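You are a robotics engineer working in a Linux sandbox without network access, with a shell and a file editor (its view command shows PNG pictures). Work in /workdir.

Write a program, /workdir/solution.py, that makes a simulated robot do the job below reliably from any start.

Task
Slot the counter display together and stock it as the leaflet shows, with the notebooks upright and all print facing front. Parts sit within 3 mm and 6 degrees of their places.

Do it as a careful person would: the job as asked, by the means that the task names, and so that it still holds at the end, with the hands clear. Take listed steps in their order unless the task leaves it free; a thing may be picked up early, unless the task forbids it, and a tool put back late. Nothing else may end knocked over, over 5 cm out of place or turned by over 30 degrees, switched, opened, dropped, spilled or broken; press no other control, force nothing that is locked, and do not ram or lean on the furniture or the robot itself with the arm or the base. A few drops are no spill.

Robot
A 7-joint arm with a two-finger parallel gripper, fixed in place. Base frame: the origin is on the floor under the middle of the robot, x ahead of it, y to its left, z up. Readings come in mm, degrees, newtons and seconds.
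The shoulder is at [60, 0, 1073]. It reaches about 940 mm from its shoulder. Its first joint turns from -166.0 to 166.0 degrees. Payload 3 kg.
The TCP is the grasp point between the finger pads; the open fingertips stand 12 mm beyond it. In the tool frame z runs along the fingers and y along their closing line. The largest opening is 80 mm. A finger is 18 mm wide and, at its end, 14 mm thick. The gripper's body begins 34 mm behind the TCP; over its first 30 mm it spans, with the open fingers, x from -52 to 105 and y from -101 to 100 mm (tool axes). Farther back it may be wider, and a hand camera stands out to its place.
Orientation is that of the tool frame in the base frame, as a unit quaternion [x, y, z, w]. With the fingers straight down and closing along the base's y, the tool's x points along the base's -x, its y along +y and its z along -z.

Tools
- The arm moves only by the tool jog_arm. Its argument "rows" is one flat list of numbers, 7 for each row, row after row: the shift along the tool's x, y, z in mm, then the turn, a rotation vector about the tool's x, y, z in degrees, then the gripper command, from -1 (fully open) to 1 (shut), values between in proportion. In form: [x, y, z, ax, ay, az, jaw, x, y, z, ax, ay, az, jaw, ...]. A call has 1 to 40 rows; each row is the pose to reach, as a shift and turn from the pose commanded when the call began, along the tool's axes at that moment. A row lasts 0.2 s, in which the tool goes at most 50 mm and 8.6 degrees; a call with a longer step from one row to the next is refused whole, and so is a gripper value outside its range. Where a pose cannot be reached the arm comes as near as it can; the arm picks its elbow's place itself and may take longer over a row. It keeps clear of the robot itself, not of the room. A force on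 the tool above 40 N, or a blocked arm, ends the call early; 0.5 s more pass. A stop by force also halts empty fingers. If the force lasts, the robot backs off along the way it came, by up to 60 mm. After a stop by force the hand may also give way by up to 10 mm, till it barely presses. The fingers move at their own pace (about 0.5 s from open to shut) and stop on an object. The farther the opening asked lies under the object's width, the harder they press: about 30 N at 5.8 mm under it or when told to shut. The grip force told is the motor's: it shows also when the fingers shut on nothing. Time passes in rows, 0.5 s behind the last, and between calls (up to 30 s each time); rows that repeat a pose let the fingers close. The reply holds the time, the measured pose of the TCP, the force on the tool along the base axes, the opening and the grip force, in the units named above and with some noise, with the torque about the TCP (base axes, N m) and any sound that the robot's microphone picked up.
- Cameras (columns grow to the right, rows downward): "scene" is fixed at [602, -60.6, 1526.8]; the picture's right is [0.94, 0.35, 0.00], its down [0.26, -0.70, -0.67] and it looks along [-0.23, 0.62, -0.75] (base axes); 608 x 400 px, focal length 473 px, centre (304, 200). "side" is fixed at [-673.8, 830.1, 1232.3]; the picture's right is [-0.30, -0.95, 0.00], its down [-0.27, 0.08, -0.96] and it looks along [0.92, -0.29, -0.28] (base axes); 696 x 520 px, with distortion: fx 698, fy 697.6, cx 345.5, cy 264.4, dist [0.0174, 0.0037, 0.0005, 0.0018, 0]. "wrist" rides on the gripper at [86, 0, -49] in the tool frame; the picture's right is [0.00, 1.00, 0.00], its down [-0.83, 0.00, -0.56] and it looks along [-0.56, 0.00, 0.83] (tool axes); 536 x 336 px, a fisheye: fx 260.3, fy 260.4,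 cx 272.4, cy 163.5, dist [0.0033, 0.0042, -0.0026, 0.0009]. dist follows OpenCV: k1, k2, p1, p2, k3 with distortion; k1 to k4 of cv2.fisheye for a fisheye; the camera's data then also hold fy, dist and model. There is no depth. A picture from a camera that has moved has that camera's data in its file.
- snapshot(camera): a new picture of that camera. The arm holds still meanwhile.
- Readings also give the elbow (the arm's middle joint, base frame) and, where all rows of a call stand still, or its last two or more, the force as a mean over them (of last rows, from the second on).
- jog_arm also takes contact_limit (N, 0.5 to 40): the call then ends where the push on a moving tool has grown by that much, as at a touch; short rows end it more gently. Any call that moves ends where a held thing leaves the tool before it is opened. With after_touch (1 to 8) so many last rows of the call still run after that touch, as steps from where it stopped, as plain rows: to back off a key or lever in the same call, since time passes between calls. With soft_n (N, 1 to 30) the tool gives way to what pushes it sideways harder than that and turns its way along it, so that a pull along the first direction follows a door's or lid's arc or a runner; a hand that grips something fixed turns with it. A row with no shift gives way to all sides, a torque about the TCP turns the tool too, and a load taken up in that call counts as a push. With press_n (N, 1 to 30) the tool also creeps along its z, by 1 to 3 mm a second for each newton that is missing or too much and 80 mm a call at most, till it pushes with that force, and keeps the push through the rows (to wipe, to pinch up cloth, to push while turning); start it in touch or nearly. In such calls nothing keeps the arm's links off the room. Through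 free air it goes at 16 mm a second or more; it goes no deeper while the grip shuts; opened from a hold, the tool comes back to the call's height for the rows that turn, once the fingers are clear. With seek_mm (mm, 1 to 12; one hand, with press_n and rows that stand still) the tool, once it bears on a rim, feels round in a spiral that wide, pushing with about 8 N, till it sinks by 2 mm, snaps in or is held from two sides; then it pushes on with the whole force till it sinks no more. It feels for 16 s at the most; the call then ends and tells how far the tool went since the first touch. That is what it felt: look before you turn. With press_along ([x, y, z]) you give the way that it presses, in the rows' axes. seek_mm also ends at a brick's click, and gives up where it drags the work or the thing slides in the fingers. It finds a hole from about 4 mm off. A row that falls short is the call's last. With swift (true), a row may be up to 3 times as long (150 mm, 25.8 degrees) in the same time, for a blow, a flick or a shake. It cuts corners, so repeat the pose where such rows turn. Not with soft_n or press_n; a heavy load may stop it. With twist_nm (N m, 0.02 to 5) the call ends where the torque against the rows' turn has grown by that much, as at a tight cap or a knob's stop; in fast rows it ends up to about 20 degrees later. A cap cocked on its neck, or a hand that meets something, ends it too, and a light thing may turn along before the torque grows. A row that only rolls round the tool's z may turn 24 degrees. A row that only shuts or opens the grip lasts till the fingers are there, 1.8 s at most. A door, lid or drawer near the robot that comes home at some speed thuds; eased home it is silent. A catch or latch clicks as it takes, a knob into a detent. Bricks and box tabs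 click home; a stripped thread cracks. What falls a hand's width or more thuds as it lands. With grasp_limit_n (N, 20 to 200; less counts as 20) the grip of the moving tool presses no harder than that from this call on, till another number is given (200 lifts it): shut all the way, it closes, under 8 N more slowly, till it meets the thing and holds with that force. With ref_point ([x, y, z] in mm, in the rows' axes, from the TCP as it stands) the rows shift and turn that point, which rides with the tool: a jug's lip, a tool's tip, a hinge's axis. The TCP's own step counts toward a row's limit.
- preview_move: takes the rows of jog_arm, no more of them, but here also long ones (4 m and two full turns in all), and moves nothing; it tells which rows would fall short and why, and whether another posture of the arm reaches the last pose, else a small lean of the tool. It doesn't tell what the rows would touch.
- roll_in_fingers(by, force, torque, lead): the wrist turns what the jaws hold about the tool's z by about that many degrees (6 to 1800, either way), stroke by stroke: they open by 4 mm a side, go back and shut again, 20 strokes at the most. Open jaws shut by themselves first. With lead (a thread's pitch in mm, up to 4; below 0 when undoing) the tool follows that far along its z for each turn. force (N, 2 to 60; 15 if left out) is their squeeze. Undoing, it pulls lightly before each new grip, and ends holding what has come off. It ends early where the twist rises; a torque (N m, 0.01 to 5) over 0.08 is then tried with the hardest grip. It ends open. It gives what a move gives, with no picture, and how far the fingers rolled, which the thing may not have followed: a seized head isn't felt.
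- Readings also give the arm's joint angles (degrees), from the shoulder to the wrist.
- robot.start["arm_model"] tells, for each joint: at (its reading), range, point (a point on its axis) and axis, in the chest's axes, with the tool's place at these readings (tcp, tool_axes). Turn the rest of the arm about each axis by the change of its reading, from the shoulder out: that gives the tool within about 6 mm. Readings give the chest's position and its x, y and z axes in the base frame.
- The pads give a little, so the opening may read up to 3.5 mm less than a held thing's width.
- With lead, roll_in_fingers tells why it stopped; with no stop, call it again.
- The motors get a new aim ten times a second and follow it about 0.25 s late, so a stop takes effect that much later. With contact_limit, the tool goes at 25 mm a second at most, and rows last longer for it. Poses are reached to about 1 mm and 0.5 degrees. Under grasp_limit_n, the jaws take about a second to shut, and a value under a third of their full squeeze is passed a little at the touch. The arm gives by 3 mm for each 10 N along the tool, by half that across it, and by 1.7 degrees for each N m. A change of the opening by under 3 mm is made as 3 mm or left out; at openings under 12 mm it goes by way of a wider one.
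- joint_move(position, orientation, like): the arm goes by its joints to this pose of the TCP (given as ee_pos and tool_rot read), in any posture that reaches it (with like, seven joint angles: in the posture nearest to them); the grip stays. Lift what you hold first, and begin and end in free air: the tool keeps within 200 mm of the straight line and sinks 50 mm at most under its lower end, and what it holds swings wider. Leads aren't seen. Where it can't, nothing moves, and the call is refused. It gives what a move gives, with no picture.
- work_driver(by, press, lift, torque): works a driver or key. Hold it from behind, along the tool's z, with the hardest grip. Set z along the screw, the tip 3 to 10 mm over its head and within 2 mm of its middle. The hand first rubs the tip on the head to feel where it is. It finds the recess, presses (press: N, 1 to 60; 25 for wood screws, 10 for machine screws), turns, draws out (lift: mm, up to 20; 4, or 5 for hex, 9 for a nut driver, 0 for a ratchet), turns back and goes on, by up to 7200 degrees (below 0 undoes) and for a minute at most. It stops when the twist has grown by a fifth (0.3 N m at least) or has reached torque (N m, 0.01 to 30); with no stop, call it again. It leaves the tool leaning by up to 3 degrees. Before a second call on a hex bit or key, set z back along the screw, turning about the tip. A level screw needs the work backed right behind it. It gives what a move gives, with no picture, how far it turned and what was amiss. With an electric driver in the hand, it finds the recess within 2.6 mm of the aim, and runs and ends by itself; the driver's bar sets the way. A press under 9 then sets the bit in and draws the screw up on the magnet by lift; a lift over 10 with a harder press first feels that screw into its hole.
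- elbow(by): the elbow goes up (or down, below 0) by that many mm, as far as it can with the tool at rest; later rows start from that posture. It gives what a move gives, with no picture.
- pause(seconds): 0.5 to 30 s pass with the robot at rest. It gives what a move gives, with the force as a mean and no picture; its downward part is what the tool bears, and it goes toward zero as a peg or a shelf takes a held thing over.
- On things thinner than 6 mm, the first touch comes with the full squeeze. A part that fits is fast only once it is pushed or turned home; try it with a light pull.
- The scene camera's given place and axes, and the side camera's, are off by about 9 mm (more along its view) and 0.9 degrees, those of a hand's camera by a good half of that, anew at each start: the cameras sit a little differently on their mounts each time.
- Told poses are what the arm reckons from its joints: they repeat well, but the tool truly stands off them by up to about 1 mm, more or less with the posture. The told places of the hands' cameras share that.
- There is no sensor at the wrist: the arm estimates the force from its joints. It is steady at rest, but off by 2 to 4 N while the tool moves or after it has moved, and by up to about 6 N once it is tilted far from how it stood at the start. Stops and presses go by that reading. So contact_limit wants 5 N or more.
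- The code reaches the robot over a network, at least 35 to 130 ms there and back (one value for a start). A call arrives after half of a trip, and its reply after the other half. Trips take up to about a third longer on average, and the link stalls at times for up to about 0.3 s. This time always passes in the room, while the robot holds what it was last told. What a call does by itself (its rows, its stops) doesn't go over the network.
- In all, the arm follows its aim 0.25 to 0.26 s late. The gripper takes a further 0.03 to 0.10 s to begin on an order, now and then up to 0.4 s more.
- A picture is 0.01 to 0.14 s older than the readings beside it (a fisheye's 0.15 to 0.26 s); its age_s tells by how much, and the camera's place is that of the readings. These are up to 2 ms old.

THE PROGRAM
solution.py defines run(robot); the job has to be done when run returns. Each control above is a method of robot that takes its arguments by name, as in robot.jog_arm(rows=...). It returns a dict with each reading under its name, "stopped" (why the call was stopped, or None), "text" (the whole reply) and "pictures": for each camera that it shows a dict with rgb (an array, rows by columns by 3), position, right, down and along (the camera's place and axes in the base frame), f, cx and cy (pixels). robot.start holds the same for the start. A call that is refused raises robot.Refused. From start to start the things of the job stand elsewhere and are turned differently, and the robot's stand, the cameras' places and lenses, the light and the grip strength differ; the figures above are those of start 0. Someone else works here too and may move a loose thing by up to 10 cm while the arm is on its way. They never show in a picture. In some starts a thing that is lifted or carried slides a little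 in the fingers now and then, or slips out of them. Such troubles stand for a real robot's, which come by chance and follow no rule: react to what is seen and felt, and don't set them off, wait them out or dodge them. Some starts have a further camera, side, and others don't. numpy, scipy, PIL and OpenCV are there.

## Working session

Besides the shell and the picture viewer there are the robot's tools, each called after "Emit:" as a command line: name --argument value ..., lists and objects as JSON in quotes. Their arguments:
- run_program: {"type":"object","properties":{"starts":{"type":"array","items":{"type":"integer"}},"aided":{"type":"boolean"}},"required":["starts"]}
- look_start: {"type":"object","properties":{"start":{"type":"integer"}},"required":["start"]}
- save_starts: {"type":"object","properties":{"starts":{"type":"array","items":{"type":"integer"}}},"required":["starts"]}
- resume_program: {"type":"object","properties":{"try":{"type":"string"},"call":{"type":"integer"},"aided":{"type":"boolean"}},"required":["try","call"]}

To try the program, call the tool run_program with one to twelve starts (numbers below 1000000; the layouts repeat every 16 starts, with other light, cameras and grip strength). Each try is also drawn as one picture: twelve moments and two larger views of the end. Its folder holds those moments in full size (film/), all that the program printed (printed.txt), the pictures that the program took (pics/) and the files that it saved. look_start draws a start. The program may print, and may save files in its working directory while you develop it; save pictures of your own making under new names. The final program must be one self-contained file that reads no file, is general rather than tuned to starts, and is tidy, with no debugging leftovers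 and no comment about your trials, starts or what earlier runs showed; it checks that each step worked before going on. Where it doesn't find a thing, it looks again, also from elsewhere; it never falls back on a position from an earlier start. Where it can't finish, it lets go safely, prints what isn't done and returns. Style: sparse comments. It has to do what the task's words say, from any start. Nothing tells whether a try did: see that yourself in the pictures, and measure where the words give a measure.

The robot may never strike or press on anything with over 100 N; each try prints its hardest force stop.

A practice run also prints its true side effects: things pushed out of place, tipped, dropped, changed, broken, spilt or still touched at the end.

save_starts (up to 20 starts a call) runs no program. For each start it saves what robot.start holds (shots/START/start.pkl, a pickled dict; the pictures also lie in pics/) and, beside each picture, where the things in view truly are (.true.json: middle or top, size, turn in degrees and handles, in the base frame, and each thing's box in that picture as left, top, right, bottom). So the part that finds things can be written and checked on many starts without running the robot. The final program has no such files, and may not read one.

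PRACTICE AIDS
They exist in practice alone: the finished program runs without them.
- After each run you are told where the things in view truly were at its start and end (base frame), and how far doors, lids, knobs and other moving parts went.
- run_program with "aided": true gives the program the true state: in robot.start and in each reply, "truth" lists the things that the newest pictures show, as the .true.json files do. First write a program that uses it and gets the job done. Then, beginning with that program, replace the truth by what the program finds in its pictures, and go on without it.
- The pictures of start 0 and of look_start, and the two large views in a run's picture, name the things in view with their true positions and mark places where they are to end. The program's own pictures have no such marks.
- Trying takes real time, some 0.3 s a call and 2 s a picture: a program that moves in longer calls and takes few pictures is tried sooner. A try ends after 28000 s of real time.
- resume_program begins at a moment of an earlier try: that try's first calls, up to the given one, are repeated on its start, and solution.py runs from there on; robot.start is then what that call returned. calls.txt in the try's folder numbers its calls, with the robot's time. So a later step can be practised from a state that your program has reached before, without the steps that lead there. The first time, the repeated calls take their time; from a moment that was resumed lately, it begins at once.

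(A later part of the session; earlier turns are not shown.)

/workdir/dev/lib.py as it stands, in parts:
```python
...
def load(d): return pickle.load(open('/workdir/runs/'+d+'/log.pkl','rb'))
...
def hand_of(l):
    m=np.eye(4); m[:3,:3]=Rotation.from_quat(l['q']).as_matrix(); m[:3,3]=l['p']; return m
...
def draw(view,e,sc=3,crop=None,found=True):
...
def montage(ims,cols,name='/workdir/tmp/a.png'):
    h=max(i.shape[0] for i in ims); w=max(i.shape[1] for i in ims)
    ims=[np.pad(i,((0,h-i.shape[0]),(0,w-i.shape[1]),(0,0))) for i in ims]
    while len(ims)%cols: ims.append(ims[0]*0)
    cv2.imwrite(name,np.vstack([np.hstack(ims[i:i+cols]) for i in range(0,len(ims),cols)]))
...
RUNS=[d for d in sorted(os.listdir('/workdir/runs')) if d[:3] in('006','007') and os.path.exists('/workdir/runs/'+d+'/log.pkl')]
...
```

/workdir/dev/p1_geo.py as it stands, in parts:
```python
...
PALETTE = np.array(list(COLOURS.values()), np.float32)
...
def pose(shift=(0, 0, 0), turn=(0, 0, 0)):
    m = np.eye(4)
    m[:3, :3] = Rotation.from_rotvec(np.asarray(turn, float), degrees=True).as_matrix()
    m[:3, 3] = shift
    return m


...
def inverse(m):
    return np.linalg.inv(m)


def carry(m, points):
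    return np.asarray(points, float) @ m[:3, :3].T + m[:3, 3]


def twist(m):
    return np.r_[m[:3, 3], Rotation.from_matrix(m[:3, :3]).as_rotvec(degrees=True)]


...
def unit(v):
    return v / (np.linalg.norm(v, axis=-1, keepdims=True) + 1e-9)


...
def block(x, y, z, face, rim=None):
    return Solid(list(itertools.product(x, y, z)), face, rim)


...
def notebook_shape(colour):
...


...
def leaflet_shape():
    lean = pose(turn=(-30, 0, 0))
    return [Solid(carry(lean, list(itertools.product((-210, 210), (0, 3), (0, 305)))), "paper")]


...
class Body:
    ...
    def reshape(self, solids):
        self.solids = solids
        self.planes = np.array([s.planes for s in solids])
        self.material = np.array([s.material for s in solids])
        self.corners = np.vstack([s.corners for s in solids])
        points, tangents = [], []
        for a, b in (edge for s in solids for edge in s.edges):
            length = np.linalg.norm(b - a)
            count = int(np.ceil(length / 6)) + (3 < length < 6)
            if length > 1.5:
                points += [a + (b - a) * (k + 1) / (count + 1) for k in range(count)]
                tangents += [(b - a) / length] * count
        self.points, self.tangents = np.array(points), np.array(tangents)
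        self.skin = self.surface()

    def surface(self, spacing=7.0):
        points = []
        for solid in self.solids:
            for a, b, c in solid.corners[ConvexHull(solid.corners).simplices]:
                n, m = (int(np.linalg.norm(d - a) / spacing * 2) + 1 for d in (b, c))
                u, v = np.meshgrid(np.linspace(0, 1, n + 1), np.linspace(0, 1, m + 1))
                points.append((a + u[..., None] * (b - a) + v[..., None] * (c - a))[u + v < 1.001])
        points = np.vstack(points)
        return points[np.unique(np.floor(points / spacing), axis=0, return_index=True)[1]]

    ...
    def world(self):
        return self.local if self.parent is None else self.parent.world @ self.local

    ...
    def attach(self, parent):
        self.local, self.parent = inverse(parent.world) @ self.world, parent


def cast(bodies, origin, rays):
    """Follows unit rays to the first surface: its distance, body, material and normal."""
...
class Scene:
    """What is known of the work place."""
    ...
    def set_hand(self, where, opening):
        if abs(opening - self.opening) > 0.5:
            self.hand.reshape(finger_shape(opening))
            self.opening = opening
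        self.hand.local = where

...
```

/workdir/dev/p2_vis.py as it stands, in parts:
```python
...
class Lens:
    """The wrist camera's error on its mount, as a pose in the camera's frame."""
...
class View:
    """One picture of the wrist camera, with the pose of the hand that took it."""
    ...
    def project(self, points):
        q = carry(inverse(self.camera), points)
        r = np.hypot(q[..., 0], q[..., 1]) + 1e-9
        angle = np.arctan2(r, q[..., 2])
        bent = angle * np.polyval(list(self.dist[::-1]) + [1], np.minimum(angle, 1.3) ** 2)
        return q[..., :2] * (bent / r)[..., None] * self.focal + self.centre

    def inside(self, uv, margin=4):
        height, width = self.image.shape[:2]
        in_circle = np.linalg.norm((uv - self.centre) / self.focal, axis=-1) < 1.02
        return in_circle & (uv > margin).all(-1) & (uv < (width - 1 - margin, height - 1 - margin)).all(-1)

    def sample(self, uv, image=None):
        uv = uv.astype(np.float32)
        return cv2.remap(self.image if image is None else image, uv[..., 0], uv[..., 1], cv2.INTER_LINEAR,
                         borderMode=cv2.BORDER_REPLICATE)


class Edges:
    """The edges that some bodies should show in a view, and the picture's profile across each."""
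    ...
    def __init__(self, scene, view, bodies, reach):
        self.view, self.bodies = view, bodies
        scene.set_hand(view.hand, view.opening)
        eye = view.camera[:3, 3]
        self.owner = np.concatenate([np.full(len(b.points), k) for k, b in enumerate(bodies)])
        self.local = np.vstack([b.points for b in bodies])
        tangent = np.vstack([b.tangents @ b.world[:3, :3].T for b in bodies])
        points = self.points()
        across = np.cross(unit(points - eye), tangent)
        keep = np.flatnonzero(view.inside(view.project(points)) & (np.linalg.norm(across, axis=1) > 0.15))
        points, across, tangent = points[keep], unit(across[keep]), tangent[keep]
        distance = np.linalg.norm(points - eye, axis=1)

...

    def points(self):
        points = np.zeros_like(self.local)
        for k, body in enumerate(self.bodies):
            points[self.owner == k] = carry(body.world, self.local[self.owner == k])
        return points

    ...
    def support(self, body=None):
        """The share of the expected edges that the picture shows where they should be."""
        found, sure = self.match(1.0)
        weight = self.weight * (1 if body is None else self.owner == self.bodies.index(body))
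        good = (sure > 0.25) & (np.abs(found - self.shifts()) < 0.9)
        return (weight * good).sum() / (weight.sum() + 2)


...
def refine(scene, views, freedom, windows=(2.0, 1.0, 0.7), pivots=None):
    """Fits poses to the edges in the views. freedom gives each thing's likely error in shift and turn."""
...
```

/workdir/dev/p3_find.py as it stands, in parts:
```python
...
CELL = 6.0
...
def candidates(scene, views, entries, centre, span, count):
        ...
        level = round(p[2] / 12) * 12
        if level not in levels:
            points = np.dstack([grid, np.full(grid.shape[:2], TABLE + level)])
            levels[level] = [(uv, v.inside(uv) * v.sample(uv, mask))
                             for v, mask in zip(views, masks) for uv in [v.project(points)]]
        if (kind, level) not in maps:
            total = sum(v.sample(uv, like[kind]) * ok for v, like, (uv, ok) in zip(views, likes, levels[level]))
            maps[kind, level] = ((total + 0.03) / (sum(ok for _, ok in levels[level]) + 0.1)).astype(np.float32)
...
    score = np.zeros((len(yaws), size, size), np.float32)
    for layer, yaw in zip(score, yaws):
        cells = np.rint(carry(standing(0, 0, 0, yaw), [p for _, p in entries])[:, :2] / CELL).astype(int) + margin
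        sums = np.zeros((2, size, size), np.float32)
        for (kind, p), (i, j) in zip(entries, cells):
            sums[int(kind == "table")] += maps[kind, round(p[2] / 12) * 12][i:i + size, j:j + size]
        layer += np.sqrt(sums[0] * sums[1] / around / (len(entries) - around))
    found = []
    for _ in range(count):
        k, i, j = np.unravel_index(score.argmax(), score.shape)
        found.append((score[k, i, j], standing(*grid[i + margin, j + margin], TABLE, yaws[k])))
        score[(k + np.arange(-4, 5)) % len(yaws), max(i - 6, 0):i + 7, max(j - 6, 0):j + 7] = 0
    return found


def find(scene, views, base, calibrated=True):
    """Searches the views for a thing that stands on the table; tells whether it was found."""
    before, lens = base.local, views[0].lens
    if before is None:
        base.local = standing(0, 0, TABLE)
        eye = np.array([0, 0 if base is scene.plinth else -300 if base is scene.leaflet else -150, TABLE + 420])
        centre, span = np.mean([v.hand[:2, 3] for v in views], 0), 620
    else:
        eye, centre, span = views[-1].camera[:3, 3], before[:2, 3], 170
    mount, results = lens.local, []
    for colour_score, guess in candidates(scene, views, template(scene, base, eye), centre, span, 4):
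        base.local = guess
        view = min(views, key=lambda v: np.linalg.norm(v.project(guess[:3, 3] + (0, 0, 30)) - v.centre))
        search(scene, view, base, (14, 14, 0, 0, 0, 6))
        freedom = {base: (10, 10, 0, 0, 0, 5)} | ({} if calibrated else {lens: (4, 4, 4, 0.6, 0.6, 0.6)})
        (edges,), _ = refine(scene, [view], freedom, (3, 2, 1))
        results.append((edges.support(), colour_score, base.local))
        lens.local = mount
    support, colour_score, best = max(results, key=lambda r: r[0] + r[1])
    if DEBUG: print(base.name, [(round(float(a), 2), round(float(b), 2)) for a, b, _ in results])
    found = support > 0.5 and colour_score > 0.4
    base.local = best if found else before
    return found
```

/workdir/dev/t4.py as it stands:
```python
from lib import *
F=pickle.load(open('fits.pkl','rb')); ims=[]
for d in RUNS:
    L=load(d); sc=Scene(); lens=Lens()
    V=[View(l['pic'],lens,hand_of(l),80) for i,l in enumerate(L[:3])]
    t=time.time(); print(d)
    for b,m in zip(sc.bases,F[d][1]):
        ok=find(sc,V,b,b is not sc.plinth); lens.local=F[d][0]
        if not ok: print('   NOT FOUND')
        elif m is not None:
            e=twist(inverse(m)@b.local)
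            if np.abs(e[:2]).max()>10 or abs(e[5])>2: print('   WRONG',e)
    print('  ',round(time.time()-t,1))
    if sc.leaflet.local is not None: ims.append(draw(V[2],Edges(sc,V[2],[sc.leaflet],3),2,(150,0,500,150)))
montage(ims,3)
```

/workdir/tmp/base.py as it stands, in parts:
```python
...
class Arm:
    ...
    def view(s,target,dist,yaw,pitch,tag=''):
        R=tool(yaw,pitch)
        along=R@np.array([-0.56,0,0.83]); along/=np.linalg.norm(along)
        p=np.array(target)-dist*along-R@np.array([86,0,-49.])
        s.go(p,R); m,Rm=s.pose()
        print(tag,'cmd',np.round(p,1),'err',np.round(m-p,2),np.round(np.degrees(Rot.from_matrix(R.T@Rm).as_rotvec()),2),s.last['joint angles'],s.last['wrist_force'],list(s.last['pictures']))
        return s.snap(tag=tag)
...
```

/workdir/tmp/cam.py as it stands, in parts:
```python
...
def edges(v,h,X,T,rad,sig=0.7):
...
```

View /workdir/tmp/a.png

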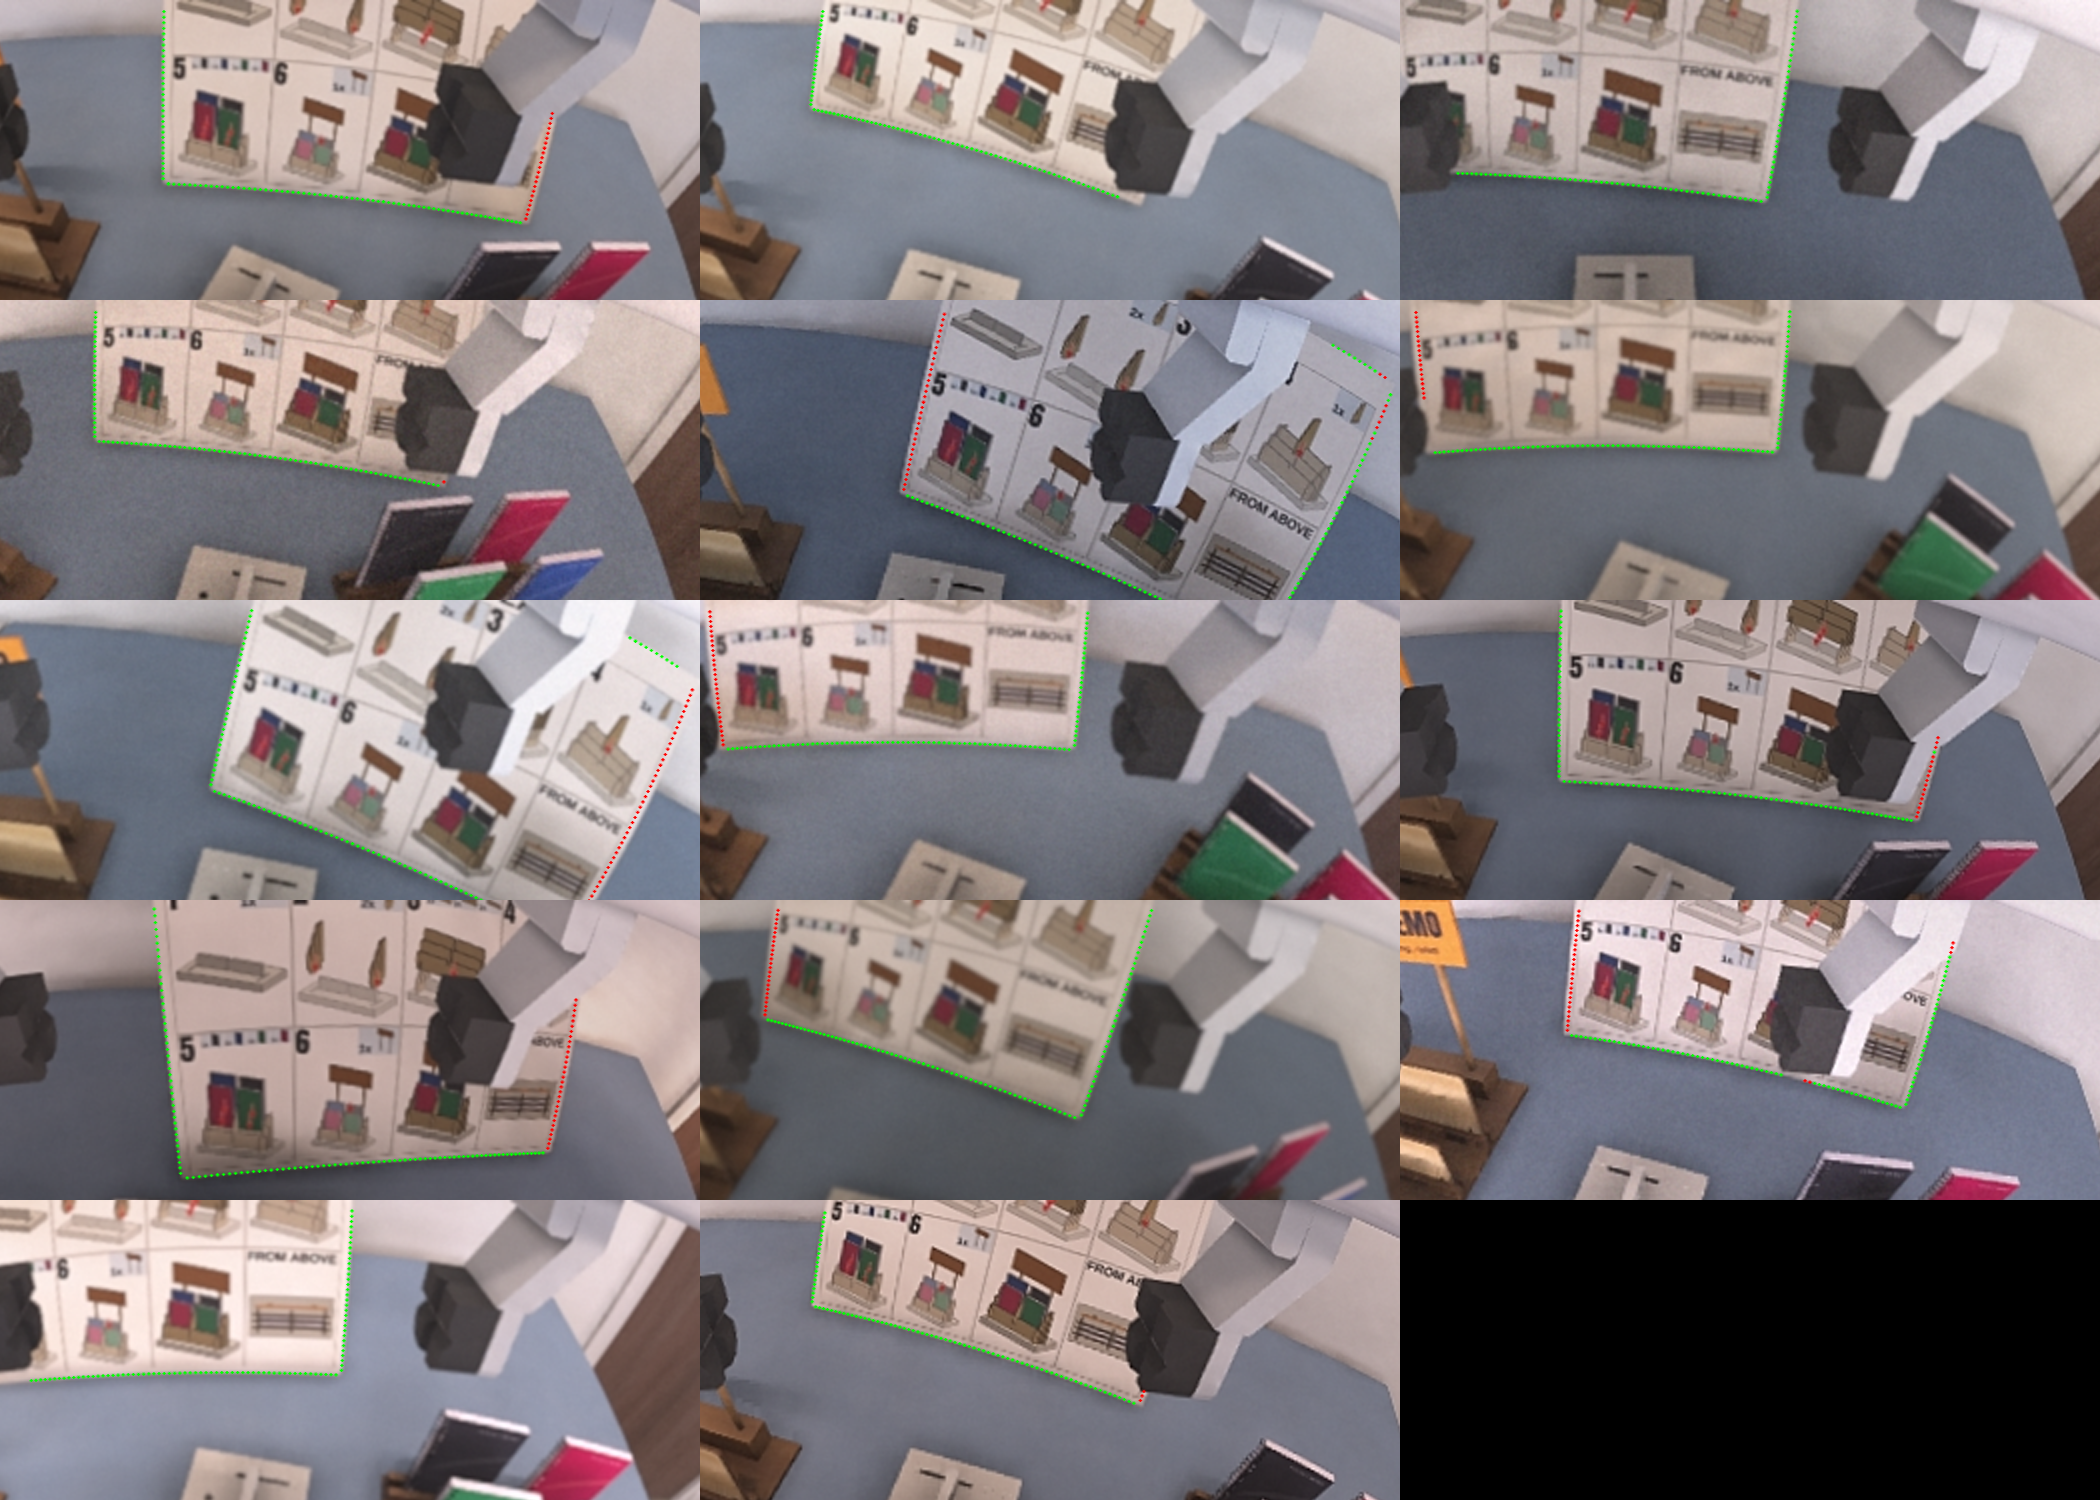

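```bash
cd /workdir/dev && python - <<'EOF'
s=open('p1_geo.py').read()
s=s.replace("(-210, 210)","(-213, 213)")
open('p1_geo.py','w').write(s)
s=open('p3_find.py').read()
s=s.replace('''    yaws, size, around = np.arange(0, 360, 5), 2 * half + 1, sum(kind == "table" for kind, _ in entries)
''','''    places = np.array([p for _, p in entries])
    offsets = (places - (places.max(0) + places.min(0)) / 2)[:, :2] / np.ptp(places, axis=0)[:2]
    sides = 1 + 2 * np.abs(offsets).argmax(1) + (offsets.max(1) > -offsets.min(1))
    groups = np.unique(sides * [kind == "table" for kind, _ in entries], return_inverse=True)[1]
    yaws, size = np.arange(0, 360, 5), 2 * half + 1
''')
s=s.replace("[p for _, p in entries])[:, :2] / CELL","places)[:, :2] / CELL")
s=s.replace('''        sums = np.zeros((2, size, size), np.float32)
        for (kind, p), (i, j) in zip(entries, cells):
            sums[int(kind == "table")] += maps[kind, round(p[2] / 12) * 12][i:i + size, j:j + size]
        layer += np.sqrt(sums[0] * sums[1] / around / (len(entries) - around))
''','''        means = np.zeros((groups.max() + 1, size, size), np.float32)
        for (kind, p), group, (i, j) in zip(entries, groups, cells):
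            means[group] += maps[kind, round(p[2] / 12) * 12][i:i + size, j:j + size]
        means /= np.bincount(groups)[:, None, None]
        layer += np.sqrt(means[0] * np.exp(np.log(0.05 + means[1:]).mean(0)))
''')
open('p3_find.py','w').write(s)
EOF
python t4.py | cut -c1-75 | paste - - - - - - | sed 's/ holder//g; s/, /,/g; s/0\././g' | cut -c1-230
```

```text
006_start10	plinth [(.98,.67),(.55,.67),(.13,.64),(.1,.64)]	book [(.9,.56),(.35,.44),(.19,.42),(.29,.42)]	board [(.78,.75),(.12,.64),(.12,.63),(.17,.61)]	leaflet [(.27,.79),(.15,.79),(.56,.78),(.59,.77)]	   5.9
006_start4	plinth [(.96,.77),(.49,.76),(.77,.7),(.29,.7)]	book [(.91,.56),(.21,.45),(.16,.44),(.34,.43)]	board [(.78,.77),(.12,.64),(.21,.64),(.14,.64)]	leaflet [(.62,.86),(.97,.85),(.97,.82),(.47,.82)]	   5.5
006_start5	plinth [(.49,.73),(.9,.72),(.19,.65),(.14,.65)]	book [(.8,.56),(.14,.41),(.11,.41),(.28,.4)]	board [(.64,.69),(.14,.64),(.14,.61),(.15,.6)]	leaflet [(.63,.78),(.61,.78),(.98,.78),(.34,.75)]	   5.5
006_start7	plinth [(.88,.74),(.44,.73),(.16,.66),(.2,.65)]	book [(.85,.59),(.25,.47),(.37,.46),(.25,.44)]	board [(.74,.79),(.16,.67),(.15,.66),(.15,.65)]	leaflet [(.23,.81),(.97,.8),(.34,.8),(.19,.79)]	   5.6
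006_start8	plinth [(.45,.68),(.87,.68),(.13,.61),(.16,.6)]	book [(.84,.55),(.19,.39),(.22,.39),(.21,.38)]	board [(.73,.68),(.16,.62),(.17,.6),(.21,.58)]	leaflet [(.93,.84),(.28,.8),(.17,.77),(.22,.77)]	   5.6
006_start9	plinth [(.89,.75),(.52,.74),(.1,.68),(.14,.68)]	book [(.83,.59),(.19,.46),(.15,.45),(.2,.44)]	board [(.68,.76),(.13,.65),(.11,.65),(.12,.64)]	leaflet [(.6,.76),(.73,.75),(.75,.75),(.98,.73)]	   6.1
007_start1000	plinth [(.43,.66),(.87,.66),(.1,.61),(.16,.6)]	book [(.82,.54),(.16,.39),(.08,.38),(.2,.38)]	board [(.65,.68),(.15,.62),(.14,.61),(.15,.58)]	leaflet [(.93,.76),(.55,.73),(.25,.72),(.19,.71)]	   6.5
007_start1001	plinth [(.97,.68),(.54,.66),(.12,.62),(.13,.62)]	book [(.87,.55),(.22,.46),(.34,.44),(.12,.43)]	board [(.73,.75),(.11,.65),(.13,.65),(.15,.63)]	leaflet [(.6,.78),(.7,.78),(.97,.78),(.74,.75)]	   6.7
007_start1002	plinth [(.9,.76),(.56,.75),(.16,.67),(.11,.67)]	book [(.88,.59),(.33,.46),(.19,.43),(.14,.43)]	board [(.76,.76),(.12,.66),(.14,.65),(.12,.63)]	leaflet [(.97,.84),(.33,.82),(.6,.81),(.17,.81)]	   6.6
007_start1004	plinth [(.49,.69),(.81,.67),(.14,.65),(.12,.64)]	book [(.83,.55),(.17,.42),(.25,.41),(.08,.41)]	board [(.73,.74),(.13,.64),(.12,.64),(.12,.6)]	leaflet [(.52,.79),(.11,.78),(.15,.76),(.18,.74)]	   6.4
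007_start1005	plinth [(.48,.78),(.77,.76),(.15,.68),(.11,.67)]	book [(.79,.5),(.19,.45),(.28,.43),(.1,.41)]	board [(.65,.74),(.12,.67),(.11,.66),(.09,.65)]	leaflet [(.63,.77),(.98,.76),(.57,.73),(.6,.72)]	   6.5
007_start1006	plinth [(.88,.79),(.55,.78),(.18,.69),(.16,.68)]	book [(.86,.59),(.3,.43),(.19,.41),(.16,.4)]	board [(.73,.72),(.15,.62),(.14,.62),(.17,.6)]	leaflet [(.5,.87),(.55,.87),(.41,.85),(.23,.8)]	   6.6
007_start2017	plinth [(.9,.72),(.42,.71),(.11,.64),(.14,.64)]	book [(.9,.55),(.2,.43),(.31,.42),(.15,.42)]	board [(.77,.74),(.1,.64),(.11,.63),(.1,.6)]	leaflet [(.61,.8),(.59,.78),(.69,.76),(.14,.74)]	   6.6
007_start2020	plinth [(.96,.75),(.47,.75),(.18,.69),(.14,.67)]	book [(.9,.55),(.19,.45),(.33,.44),(.14,.43)]	board [(.8,.78),(.12,.65),(.14,.64),(.12,.64)]	leaflet [(.58,.88),(.26,.86),(.73,.86),(.98,.85)]	   6.2
```

```bash
cd /workdir/dev && python - <<'EOF'
s=open('p3_find.py').read()
a=s.index("    offsets = (places"); b=s.index("    yaws, size =")
s=s[:a]+'''    groups = np.array([int(kind == "table") for kind, _ in entries])
'''+s[b:]
s=s.replace('''        means = np.zeros((groups.max() + 1, size, size), np.float32)''','''        sums = np.zeros((2, size, size), np.float32)''')
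s=s.replace("means[group] +=","sums[group] +=")
s=s.replace('''        means /= np.bincount(groups)[:, None, None]
        layer += np.sqrt(means[0] * np.exp(np.log(0.05 + means[1:]).mean(0)))
''','''        layer += np.sqrt(sums.prod(0) / np.bincount(groups).prod())
''')
s=s.replace("centre, span, 4)","centre, span, 6)")
open('p3_find.py','w').write(s)
EOF
python t4.py | grep -c -E "WRONG|NOT"
cat > t5.py <<'EOF'
from lib import *
F=pickle.load(open('fits.pkl','rb')); ims=[]
d=sys.argv[1]
L=load(d); sc=Scene(); lens=Lens(); lens.local=F[d][0]
for b,m in zip(sc.bases,F[d][1]): b.local=m
k=3
while k+4<len(L) and L[k]['tag']=='above':
    V=[View(l['pic'],lens,hand_of(l),l['opening'] or o) for l,o in zip(L[k:k+6],(24,24,4,4,4,4))]
    g=V[2].hand[:3,3]
    part=min(sc.parts,key=lambda p:np.linalg.norm(carry(p.world,p.skin)-g,axis=1).min())
    if 'note' in part.name:
        for v in V[2:]: v.opening=8
    holder=part.parent; home=part.local.copy()
    s,c=refine(sc,V[:2],{holder:[2,2,0,0,0,1]})
    sc.set_hand(V[2].hand,4); part.attach(sc.hand); nom=part.local.copy(); piv=carry(inverse(nom),[0,0,0])
    print(part.name,'tcp in part',piv)
    for j in (3,4):
        part.local=nom.copy()
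        s,c=refine(sc,[V[j]],{part:[5,2,5,1,3,1]},(4,2,1,1),{part:piv})
        print('   ',twist(pose(-piv)@inverse(nom)@part.local@pose(piv)),'sd',c[0],round(float(s[0].support()),2),len(s[0].uv))
    ims.append(draw(V[4],Edges(sc,V[4],[part],3),3,(215,0,310,336)))
    part.parent=holder; part.local=home; k+=6
montage(ims,len(ims))
EOF
python t5.py 006_start4
```

```text
0
side board tcp in part [ 20.08   0.2  108.  ]
    [-0.81 -0.84 -0.18  0.1  -0.17 -0.09] sd [1.99 0.09 0.86 0.29 1.56 0.45] 0.6 36
    [-0.35 -0.12  0.12  0.13 -0.28  0.02] sd [1.54 0.09 0.66 0.07 0.83 0.19] 0.59 169
side board tcp in part [ 19.19   0.72 108.1 ]
    [-2.07 -0.45 -0.69 -0.13 -0.85 -0.33] sd [2.6  0.13 1.12 0.12 1.67 0.16] 0.59 130
    [-0.15  0.48  0.12  0.11  0.05  0.46] sd [1.49 0.09 0.67 0.07 0.79 0.18] 0.69 169
low cross board tcp in part [ 0.32  0.99 44.  ]
    [-1.48 -0.16 -0.74 -0.14 -2.18  0.46] sd [2.01 0.06 0.98 0.09 1.05 0.05] 0.7 163
    [-2.17  0.68 -0.94  0.34 -1.21  0.47] sd [1.81 0.07 0.95 0.22 0.87 0.07] 0.57 115
medium cross board tcp in part [-0.35 -0.34 65.8 ]
    [-1.26 -1.55 -0.59  0.53 -1.56  0.84] sd [1.72 0.06 0.85 0.06 0.79 0.05] 0.75 173
    [-0.88 -0.4  -0.25  0.46 -0.26  0.77] sd [2.04 0.1  1.05 0.15 0.95 0.1 ] 0.46 112
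divider tcp in part [14.08  2.31 99.8 ]
    [-1.92  1.26 -0.49  0.28 -1.84 -0.17] sd [2.72 0.13 1.11 0.11 2.34 0.18] 0.81 81
    [-1.65  2.18 -0.44  0.04 -0.43 -0.46] sd [2.14 0.17 0.73 0.11 1.15 0.16] 0.77 107
green notebook tcp in part [ -0.83   1.42 117.5 ]
    [-4.05  0.37 -3.27  0.15 -1.6  -0.45] sd [0.62 0.09 0.53 0.07 0.36 0.14] 0.88 72
    [ 2.42  1.07 -2.71  0.56 -1.55 -0.05] sd [0.95 0.08 0.61 0.13 0.82 0.19] 0.58 72
blue notebook tcp in part [ -0.62   0.28 118.  ]
    [-2.93 -0.88 -2.97  0.37 -1.24 -0.22] sd [0.5  0.12 0.56 0.06 0.3  0.19] 0.94 64
    [ 2.86 -0.2  -3.1   0.6  -2.3   0.46] sd [1.17 0.08 0.73 0.13 1.4  0.19] 0.61 72
```

View /workdir/tmp/a.png

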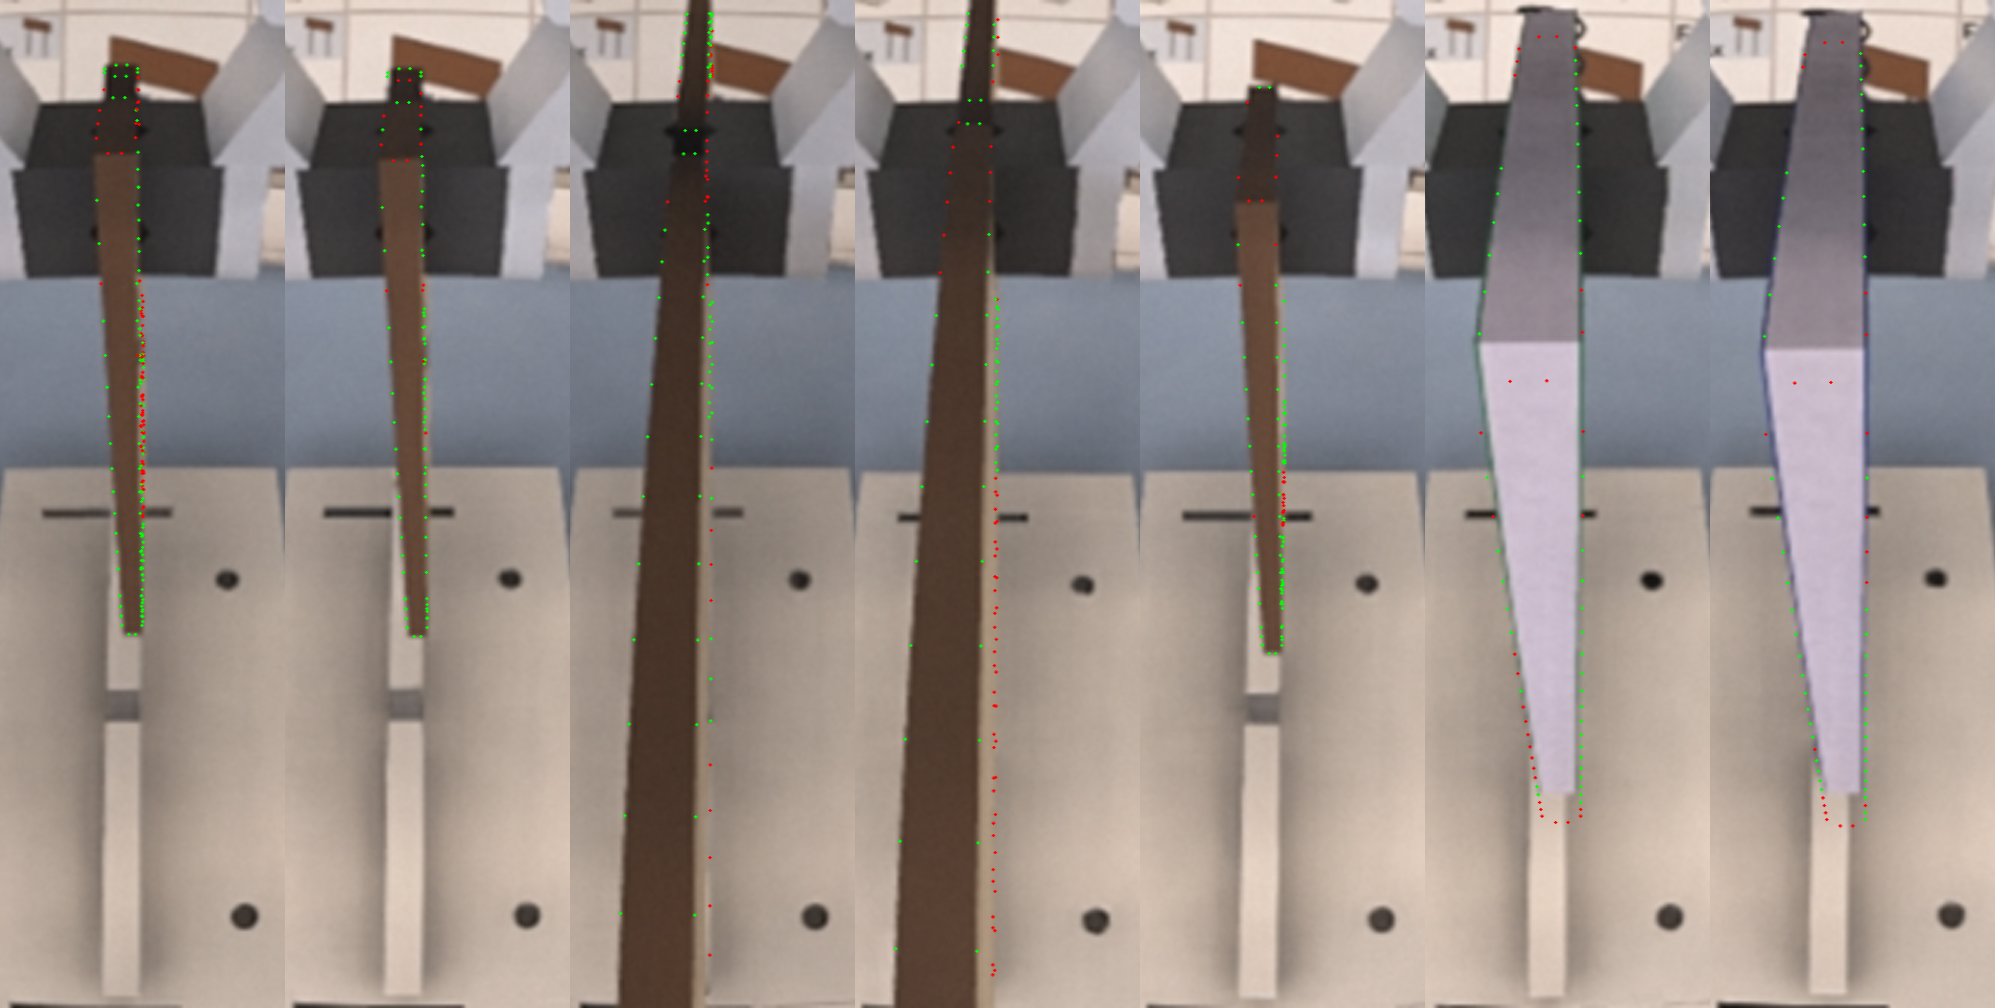

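```bash
cd /workdir/dev && python - <<'EOF'
s=open('p1_geo.py').read()
a=s.index("        points, tangents = [], []"); b=s.index("        self.skin = self.surface()")
s=s[:a]+'''        self.edges = np.array([(a, b) for s in solids for a, b in s.edges if np.linalg.norm(b - a) > 1.5])
'''+s[b:]
s=s.replace('''    def surface(self''','''    def edge_points(self, eye, spacing):
        """Points along the edges with their directions, about spacing radians apart as seen from eye."""
        a, b = self.edges[:, 0], self.edges[:, 1]
        eye = carry(inverse(self.world), eye)
        angle = np.linalg.norm(unit(a - eye) - unit(b - eye), axis=1) / spacing
        count = np.where(angle > 0.3, np.ceil(angle).astype(int) + 1, 0)
        edge = np.repeat(np.arange(len(a)), count)
        share = (np.arange(len(edge)) - (np.cumsum(count) - count)[edge] + 1) / (count[edge] + 1)
        return a[edge] + share[:, None] * (b - a)[edge], unit(b - a)[edge]

    def surface(self''')
open('p1_geo.py','w').write(s)
s=open('p2_vis.py').read()
a=s.index("        self.owner = np.concatenate"); b=s.index("    def points(self):")
s=s[:a]+'''        pixel = 1 / view.focal[0]
        samples = [b.edge_points(eye, 4 * pixel) for b in bodies]
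        self.owner = np.concatenate([np.full(len(p), k) for k, (p, _) in enumerate(samples)])
        self.local = np.vstack([p for p, _ in samples])
        tangent = np.vstack([t @ b.world[:3, :3].T for b, (_, t) in zip(bodies, samples)])
        points = self.points()
        across = np.cross(unit(points - eye), tangent)
        keep = np.flatnonzero(view.inside(view.project(points)) & (np.linalg.norm(across, axis=1) > 0.1))
        points, across, tangent = points[keep], unit(across[keep]), tangent[keep]

        distance, rays, known = np.linalg.norm(points - eye, axis=1), unit(points - eye), scene.known()
        seen = cast(known, eye, rays)[0] > distance - 0.5
        depths, _, materials, normals = zip(*(cast(known, eye, unit(rays + k * pixel * across)) for k in (-0.9, 0.9)))
        seen &= np.abs(np.array(depths) - distance).min(0) < 6 * pixel * distance
        left, right = (PALETTE[m] * (0.78 + 0.22 * n[:, 2:].clip(-0.5, 1)) for m, n in zip(materials, normals))
        crease = materials[0] == materials[1]
        change = np.where(crease[:, None], 0.2 * left * ((normals[0] * normals[1]).sum(1) < 0.6)[:, None], right - left)
        contrast = np.linalg.norm(change, axis=1) / ((left + right).mean(1) / 2 + 15)
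        use = seen & (contrast > 0.2)
        self.owner, self.local = self.owner[keep[use]], self.local[keep[use]]
        points, across, tangent, change, contrast, crease = (
            v[use] for v in (points, across, tangent, change, contrast, crease))
        self.weight = np.minimum(contrast / 0.8, 1)

        self.uv = view.project(points)
        along = unit(view.project(points + 0.1 * tangent) - self.uv)
        self.normal = along[:, ::-1] * (-1, 1)
        self.normal *= np.sign(((view.project(points + 0.1 * across) - self.uv) * self.normal).sum(1))[:, None]
        self.offsets = np.arange(-reach - 3, reach + 3.01, self.STEP)
        self.slope = self.strength = np.zeros((0, len(self.offsets)))
        if len(points):
            track = self.uv[:, None] + self.offsets[:, None] * self.normal[:, None]
            profile = sum(view.sample(track + k * along[:, None]) for k in (-0.8, 0, 0.8)) / 3
            gradient = gaussian_filter1d(profile, 0.6 / self.STEP, axis=1, order=1) / self.STEP
            level = gaussian_filter1d(profile.mean(2), 1.5 / self.STEP, axis=1) + 15
            self.slope = (gradient * unit(change)[:, None]).sum(2)
            self.slope[crease] = np.abs(self.slope[crease])
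            agreement = (self.slope / (np.linalg.norm(gradient, axis=2) + 1e-3)).clip(0, 1)
            self.strength = (self.slope * agreement / level / contrast[:, None] / 0.2).clip(0, 1) * view.inside(track, 1)

'''+s[b:]
open('p2_vis.py','w').write(s)
EOF
python t5.py 006_start4; python t5.py 006_start9 >/dev/null; cp ../tmp/a.png ../tmp/b.png;  python t5.py 006_start4 >/dev/null; python t4.py | grep -c -E "WRONG|NOT"; python t5.py 006_start4 >/dev/null
```

```text
side board tcp in part [ 20.09   0.23 108.  ]
    [-0.9  -0.8  -0.23 -0.09  0.43 -0.02] sd [1.49 0.09 0.67 0.16 0.63 0.39] 0.8 77
    [ 0.04 -0.03  0.29  0.25 -0.12 -0.26] sd [0.6  0.1  0.34 0.07 0.29 0.4 ] 0.79 114
side board tcp in part [ 19.25   0.79 108.1 ]
    [-0.26 -0.19  0.02 -0.35 -0.13 -0.36] sd [0.67 0.1  0.35 0.15 0.3  0.42] 0.71 67
    [-0.2   0.69  0.15  0.21 -0.06 -0.32] sd [0.57 0.09 0.33 0.07 0.28 0.39] 0.82 123
low cross board tcp in part [ 0.35  0.99 44.  ]
    [-0.26 -0.04  0.1  -0.15 -0.5   0.34] sd [1.62 0.1  0.82 0.99 0.91 0.06] 0.61 162
    [-0.67  0.83 -0.05  0.88 -0.22  0.39] sd [1.46 0.08 0.76 0.63 0.7  0.08] 0.75 169
medium cross board tcp in part [-0.43 -0.34 65.8 ]
    [ 0.3  -1.51  0.44  0.05 -0.1   0.73] sd [1.46 0.16 0.73 0.99 0.69 0.06] 0.79 165
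    [-0.66 -0.45 -0.06  0.04  0.01  0.75] sd [1.49 0.16 0.74 0.99 0.65 0.06] 0.7 165
divider tcp in part [14.04  2.39 99.8 ]
    [-0.98  1.46 -0.46 -0.3   0.02  0.14] sd [1.95 0.1  1.01 0.2  0.78 0.42] 0.73 55
    [-1.29  2.08 -0.28  0.12 -0.21  0.15] sd [0.52 0.23 0.32 0.07 0.24 0.83] 0.82 106
green notebook tcp in part [ -0.85   1.42 117.5 ]
    [-4.03  0.35 -3.47  0.15 -1.55 -0.41] sd [0.44 0.06 0.38 0.05 0.25 0.09] 0.87 143
    [ 0.58  1.15 -3.95  0.63 -5.34 -0.33] sd [0.44 0.05 0.47 0.1  0.58 0.12] 0.6 151
blue notebook tcp in part [ -0.65   0.33 118.  ]
    [-2.81 -0.9  -3.54  0.36 -1.08 -0.12] sd [0.31 0.1  0.38 0.04 0.16 0.14] 0.94 124
    [ 0.92 -0.09 -4.22  0.69 -5.33  0.24] sd [0.39 0.05 0.42 0.09 0.4  0.12] 0.68 148
0
```

View /workdir/tmp/a.png

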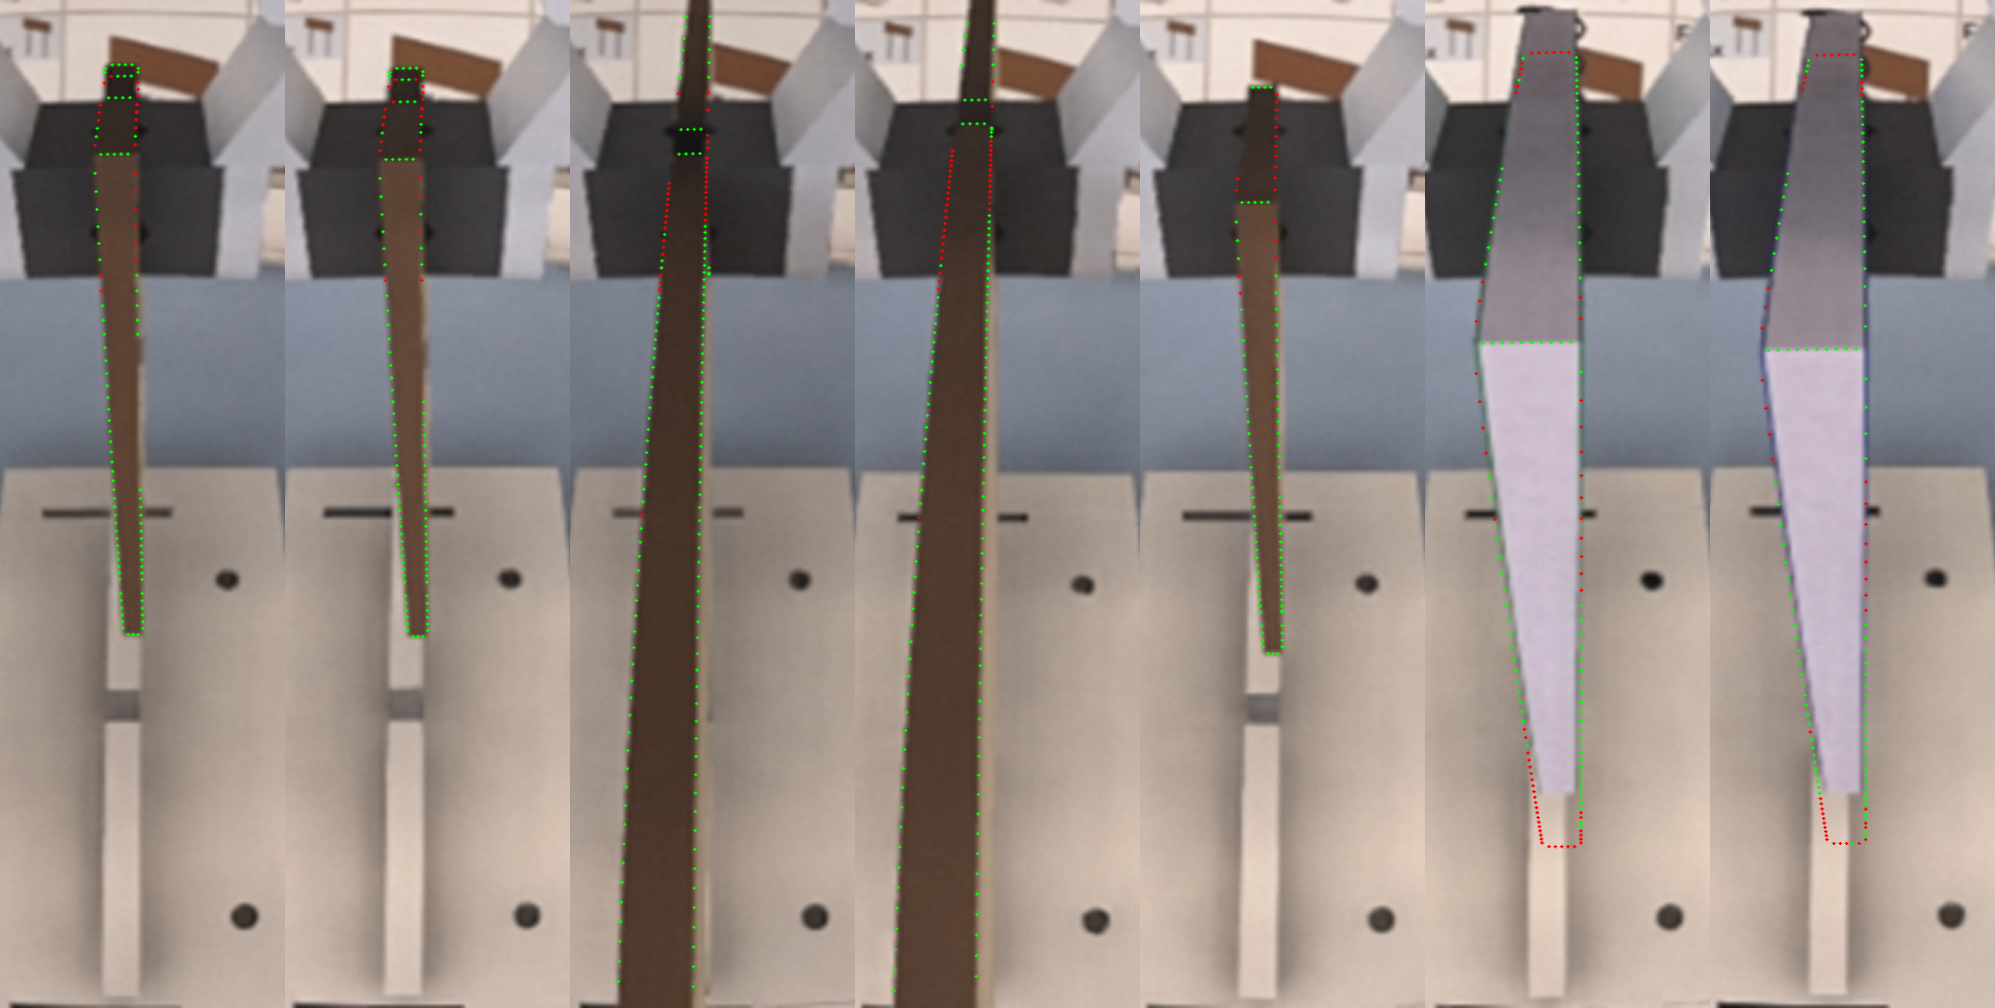

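```bash
cd /workdir/dev && python - <<'EOF'
s=open('p1_geo.py').read()
s=s.replace('''    return [block((-36, 40.3), (-4, 4), (0, 127), colour, "pages")]''','''    layers = ((-4.05, -3.5), colour), ((-3.5, 3.5), "pages"), ((3.5, 4.05), colour)
    return [block((-36, 40.3), y, (0, 127), material) for y, material in layers]''')
open('p1_geo.py','w').write(s)
EOF
python t5.py 006_start4 | tail -6
cat > t6.py <<'EOF'
from lib import *
for d in RUNS[:3]:
    L=[l for l in load(d) if l['cam']=='wrist']; lens=Lens()
    M=np.array([twist(inverse(hand_of(l))@View(l['pic'],lens,None,0).told) for l in L])
    print(d,M.mean(0),M.std(0))
    for tag in('ovB','above','pre','grip','lift','hover','back'):
        s=[i for i,l in enumerate(L) if l['tag']==tag]; print('  ',tag,(M[s]-M.mean(0)).mean(0),M[s].std(0))
EOF
python t6.py
```

```text
green notebook tcp in part [ -0.83   1.43 117.5 ]
    [ 1.57  0.74  1.91  0.09 -0.17 -0.43] sd [0.2  0.04 0.23 0.03 0.23 0.05] 0.74 416
    [ 1.46  1.4   2.43  0.07  0.99 -0.39] sd [0.16 0.04 0.27 0.04 0.25 0.07] 0.66 407
blue notebook tcp in part [ -0.6    0.37 118.  ]
    [ 2.63 -0.62  2.81  0.19  0.68  0.1 ] sd [0.18 0.03 0.21 0.03 0.14 0.06] 0.72 413
    [2.15 0.23 2.34 0.1  0.86 0.13] sd [0.16 0.04 0.27 0.04 0.24 0.07] 0.65 413
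006_start10 [ 85.84   0.29 -49.19 -26.8  -26.76  87.09] [0.48 0.38 0.18 0.06 0.07 0.05]
   ovB [ 0.34  0.5  -0.09  0.09  0.02  0.  ] [0. 0. 0. 0. 0. 0.]
   above [-0.27  0.03  0.    0.02  0.03 -0.  ] [0.3  0.47 0.11 0.05 0.05 0.05]
   pre [-0.2  -0.01  0.03 -0.03  0.03  0.01] [0.37 0.41 0.25 0.05 0.07 0.04]
   grip [-0.22  0.12 -0.06 -0.02 -0.    0.02] [0.29 0.41 0.17 0.04 0.07 0.03]
   lift [-0.13  0.02  0.04 -0.05  0.02 -0.01] [0.26 0.38 0.13 0.04 0.06 0.05]
   hover [ 0.78 -0.15 -0.08  0.08 -0.07  0.  ] [0.12 0.09 0.19 0.06 0.04 0.05]
   back [-0.18 -0.    0.09 -0.03  0.    0.  ] [0.39 0.33 0.19 0.03 0.07 0.04]
006_start4 [ 86.45   0.16 -49.23 -26.82 -26.79  87.1 ] [0.15 0.32 0.21 0.06 0.05 0.04]
   ovB [ 0.13 -0.19  0.08  0.04 -0.02  0.06] [0. 0. 0. 0. 0. 0.]
   above [ 0.07  0.18 -0.16  0.05 -0.02  0.  ] [0.17 0.12 0.28 0.07 0.07 0.03]
   pre [-0.02  0.19 -0.06 -0.02  0.    0.01] [0.16 0.09 0.12 0.05 0.04 0.02]
   grip [-0.02  0.18  0.   -0.02  0.01  0.02] [0.13 0.14 0.24 0.03 0.04 0.05]
   lift [-0.02  0.21  0.1  -0.02  0.    0.  ] [0.18 0.13 0.12 0.06 0.05 0.04]
   hover [-0.07 -0.57  0.02  0.03 -0.01 -0.03] [0.12 0.09 0.11 0.02 0.07 0.04]
   back [ 0.    0.02  0.04 -0.02  0.01 -0.01] [0.14 0.08 0.24 0.05 0.05 0.05]
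006_start5 [ 86.43  -0.11 -49.19 -26.8  -26.83  87.11] [0.25 0.38 0.19 0.05 0.05 0.05]
   ovB [-0.05 -0.38  0.17  0.02  0.02  0.06] [0. 0. 0. 0. 0. 0.]
   above [ 0.02  0.19  0.04  0.03 -0.   -0.01] [0.16 0.17 0.17 0.04 0.03 0.05]
   pre [ 0.06  0.11 -0.04  0.01  0.01 -0.  ] [0.09 0.18 0.09 0.05 0.02 0.04]
   grip [ 0.19  0.16 -0.   -0.01 -0.01 -0.01] [0.26 0.28 0.12 0.04 0.04 0.05]
   lift [ 0.16  0.15 -0.08 -0.01 -0.02  0.02] [0.15 0.28 0.25 0.04 0.05 0.04]
   hover [-0.37 -0.53  0.01 -0.01  0.04  0.  ] [0.14 0.17 0.18 0.05 0.03 0.04]
   back [ 0.05  0.12  0.06  0.   -0.02 -0.01] [0.14 0.42 0.23 0.05 0.04 0.05]
```

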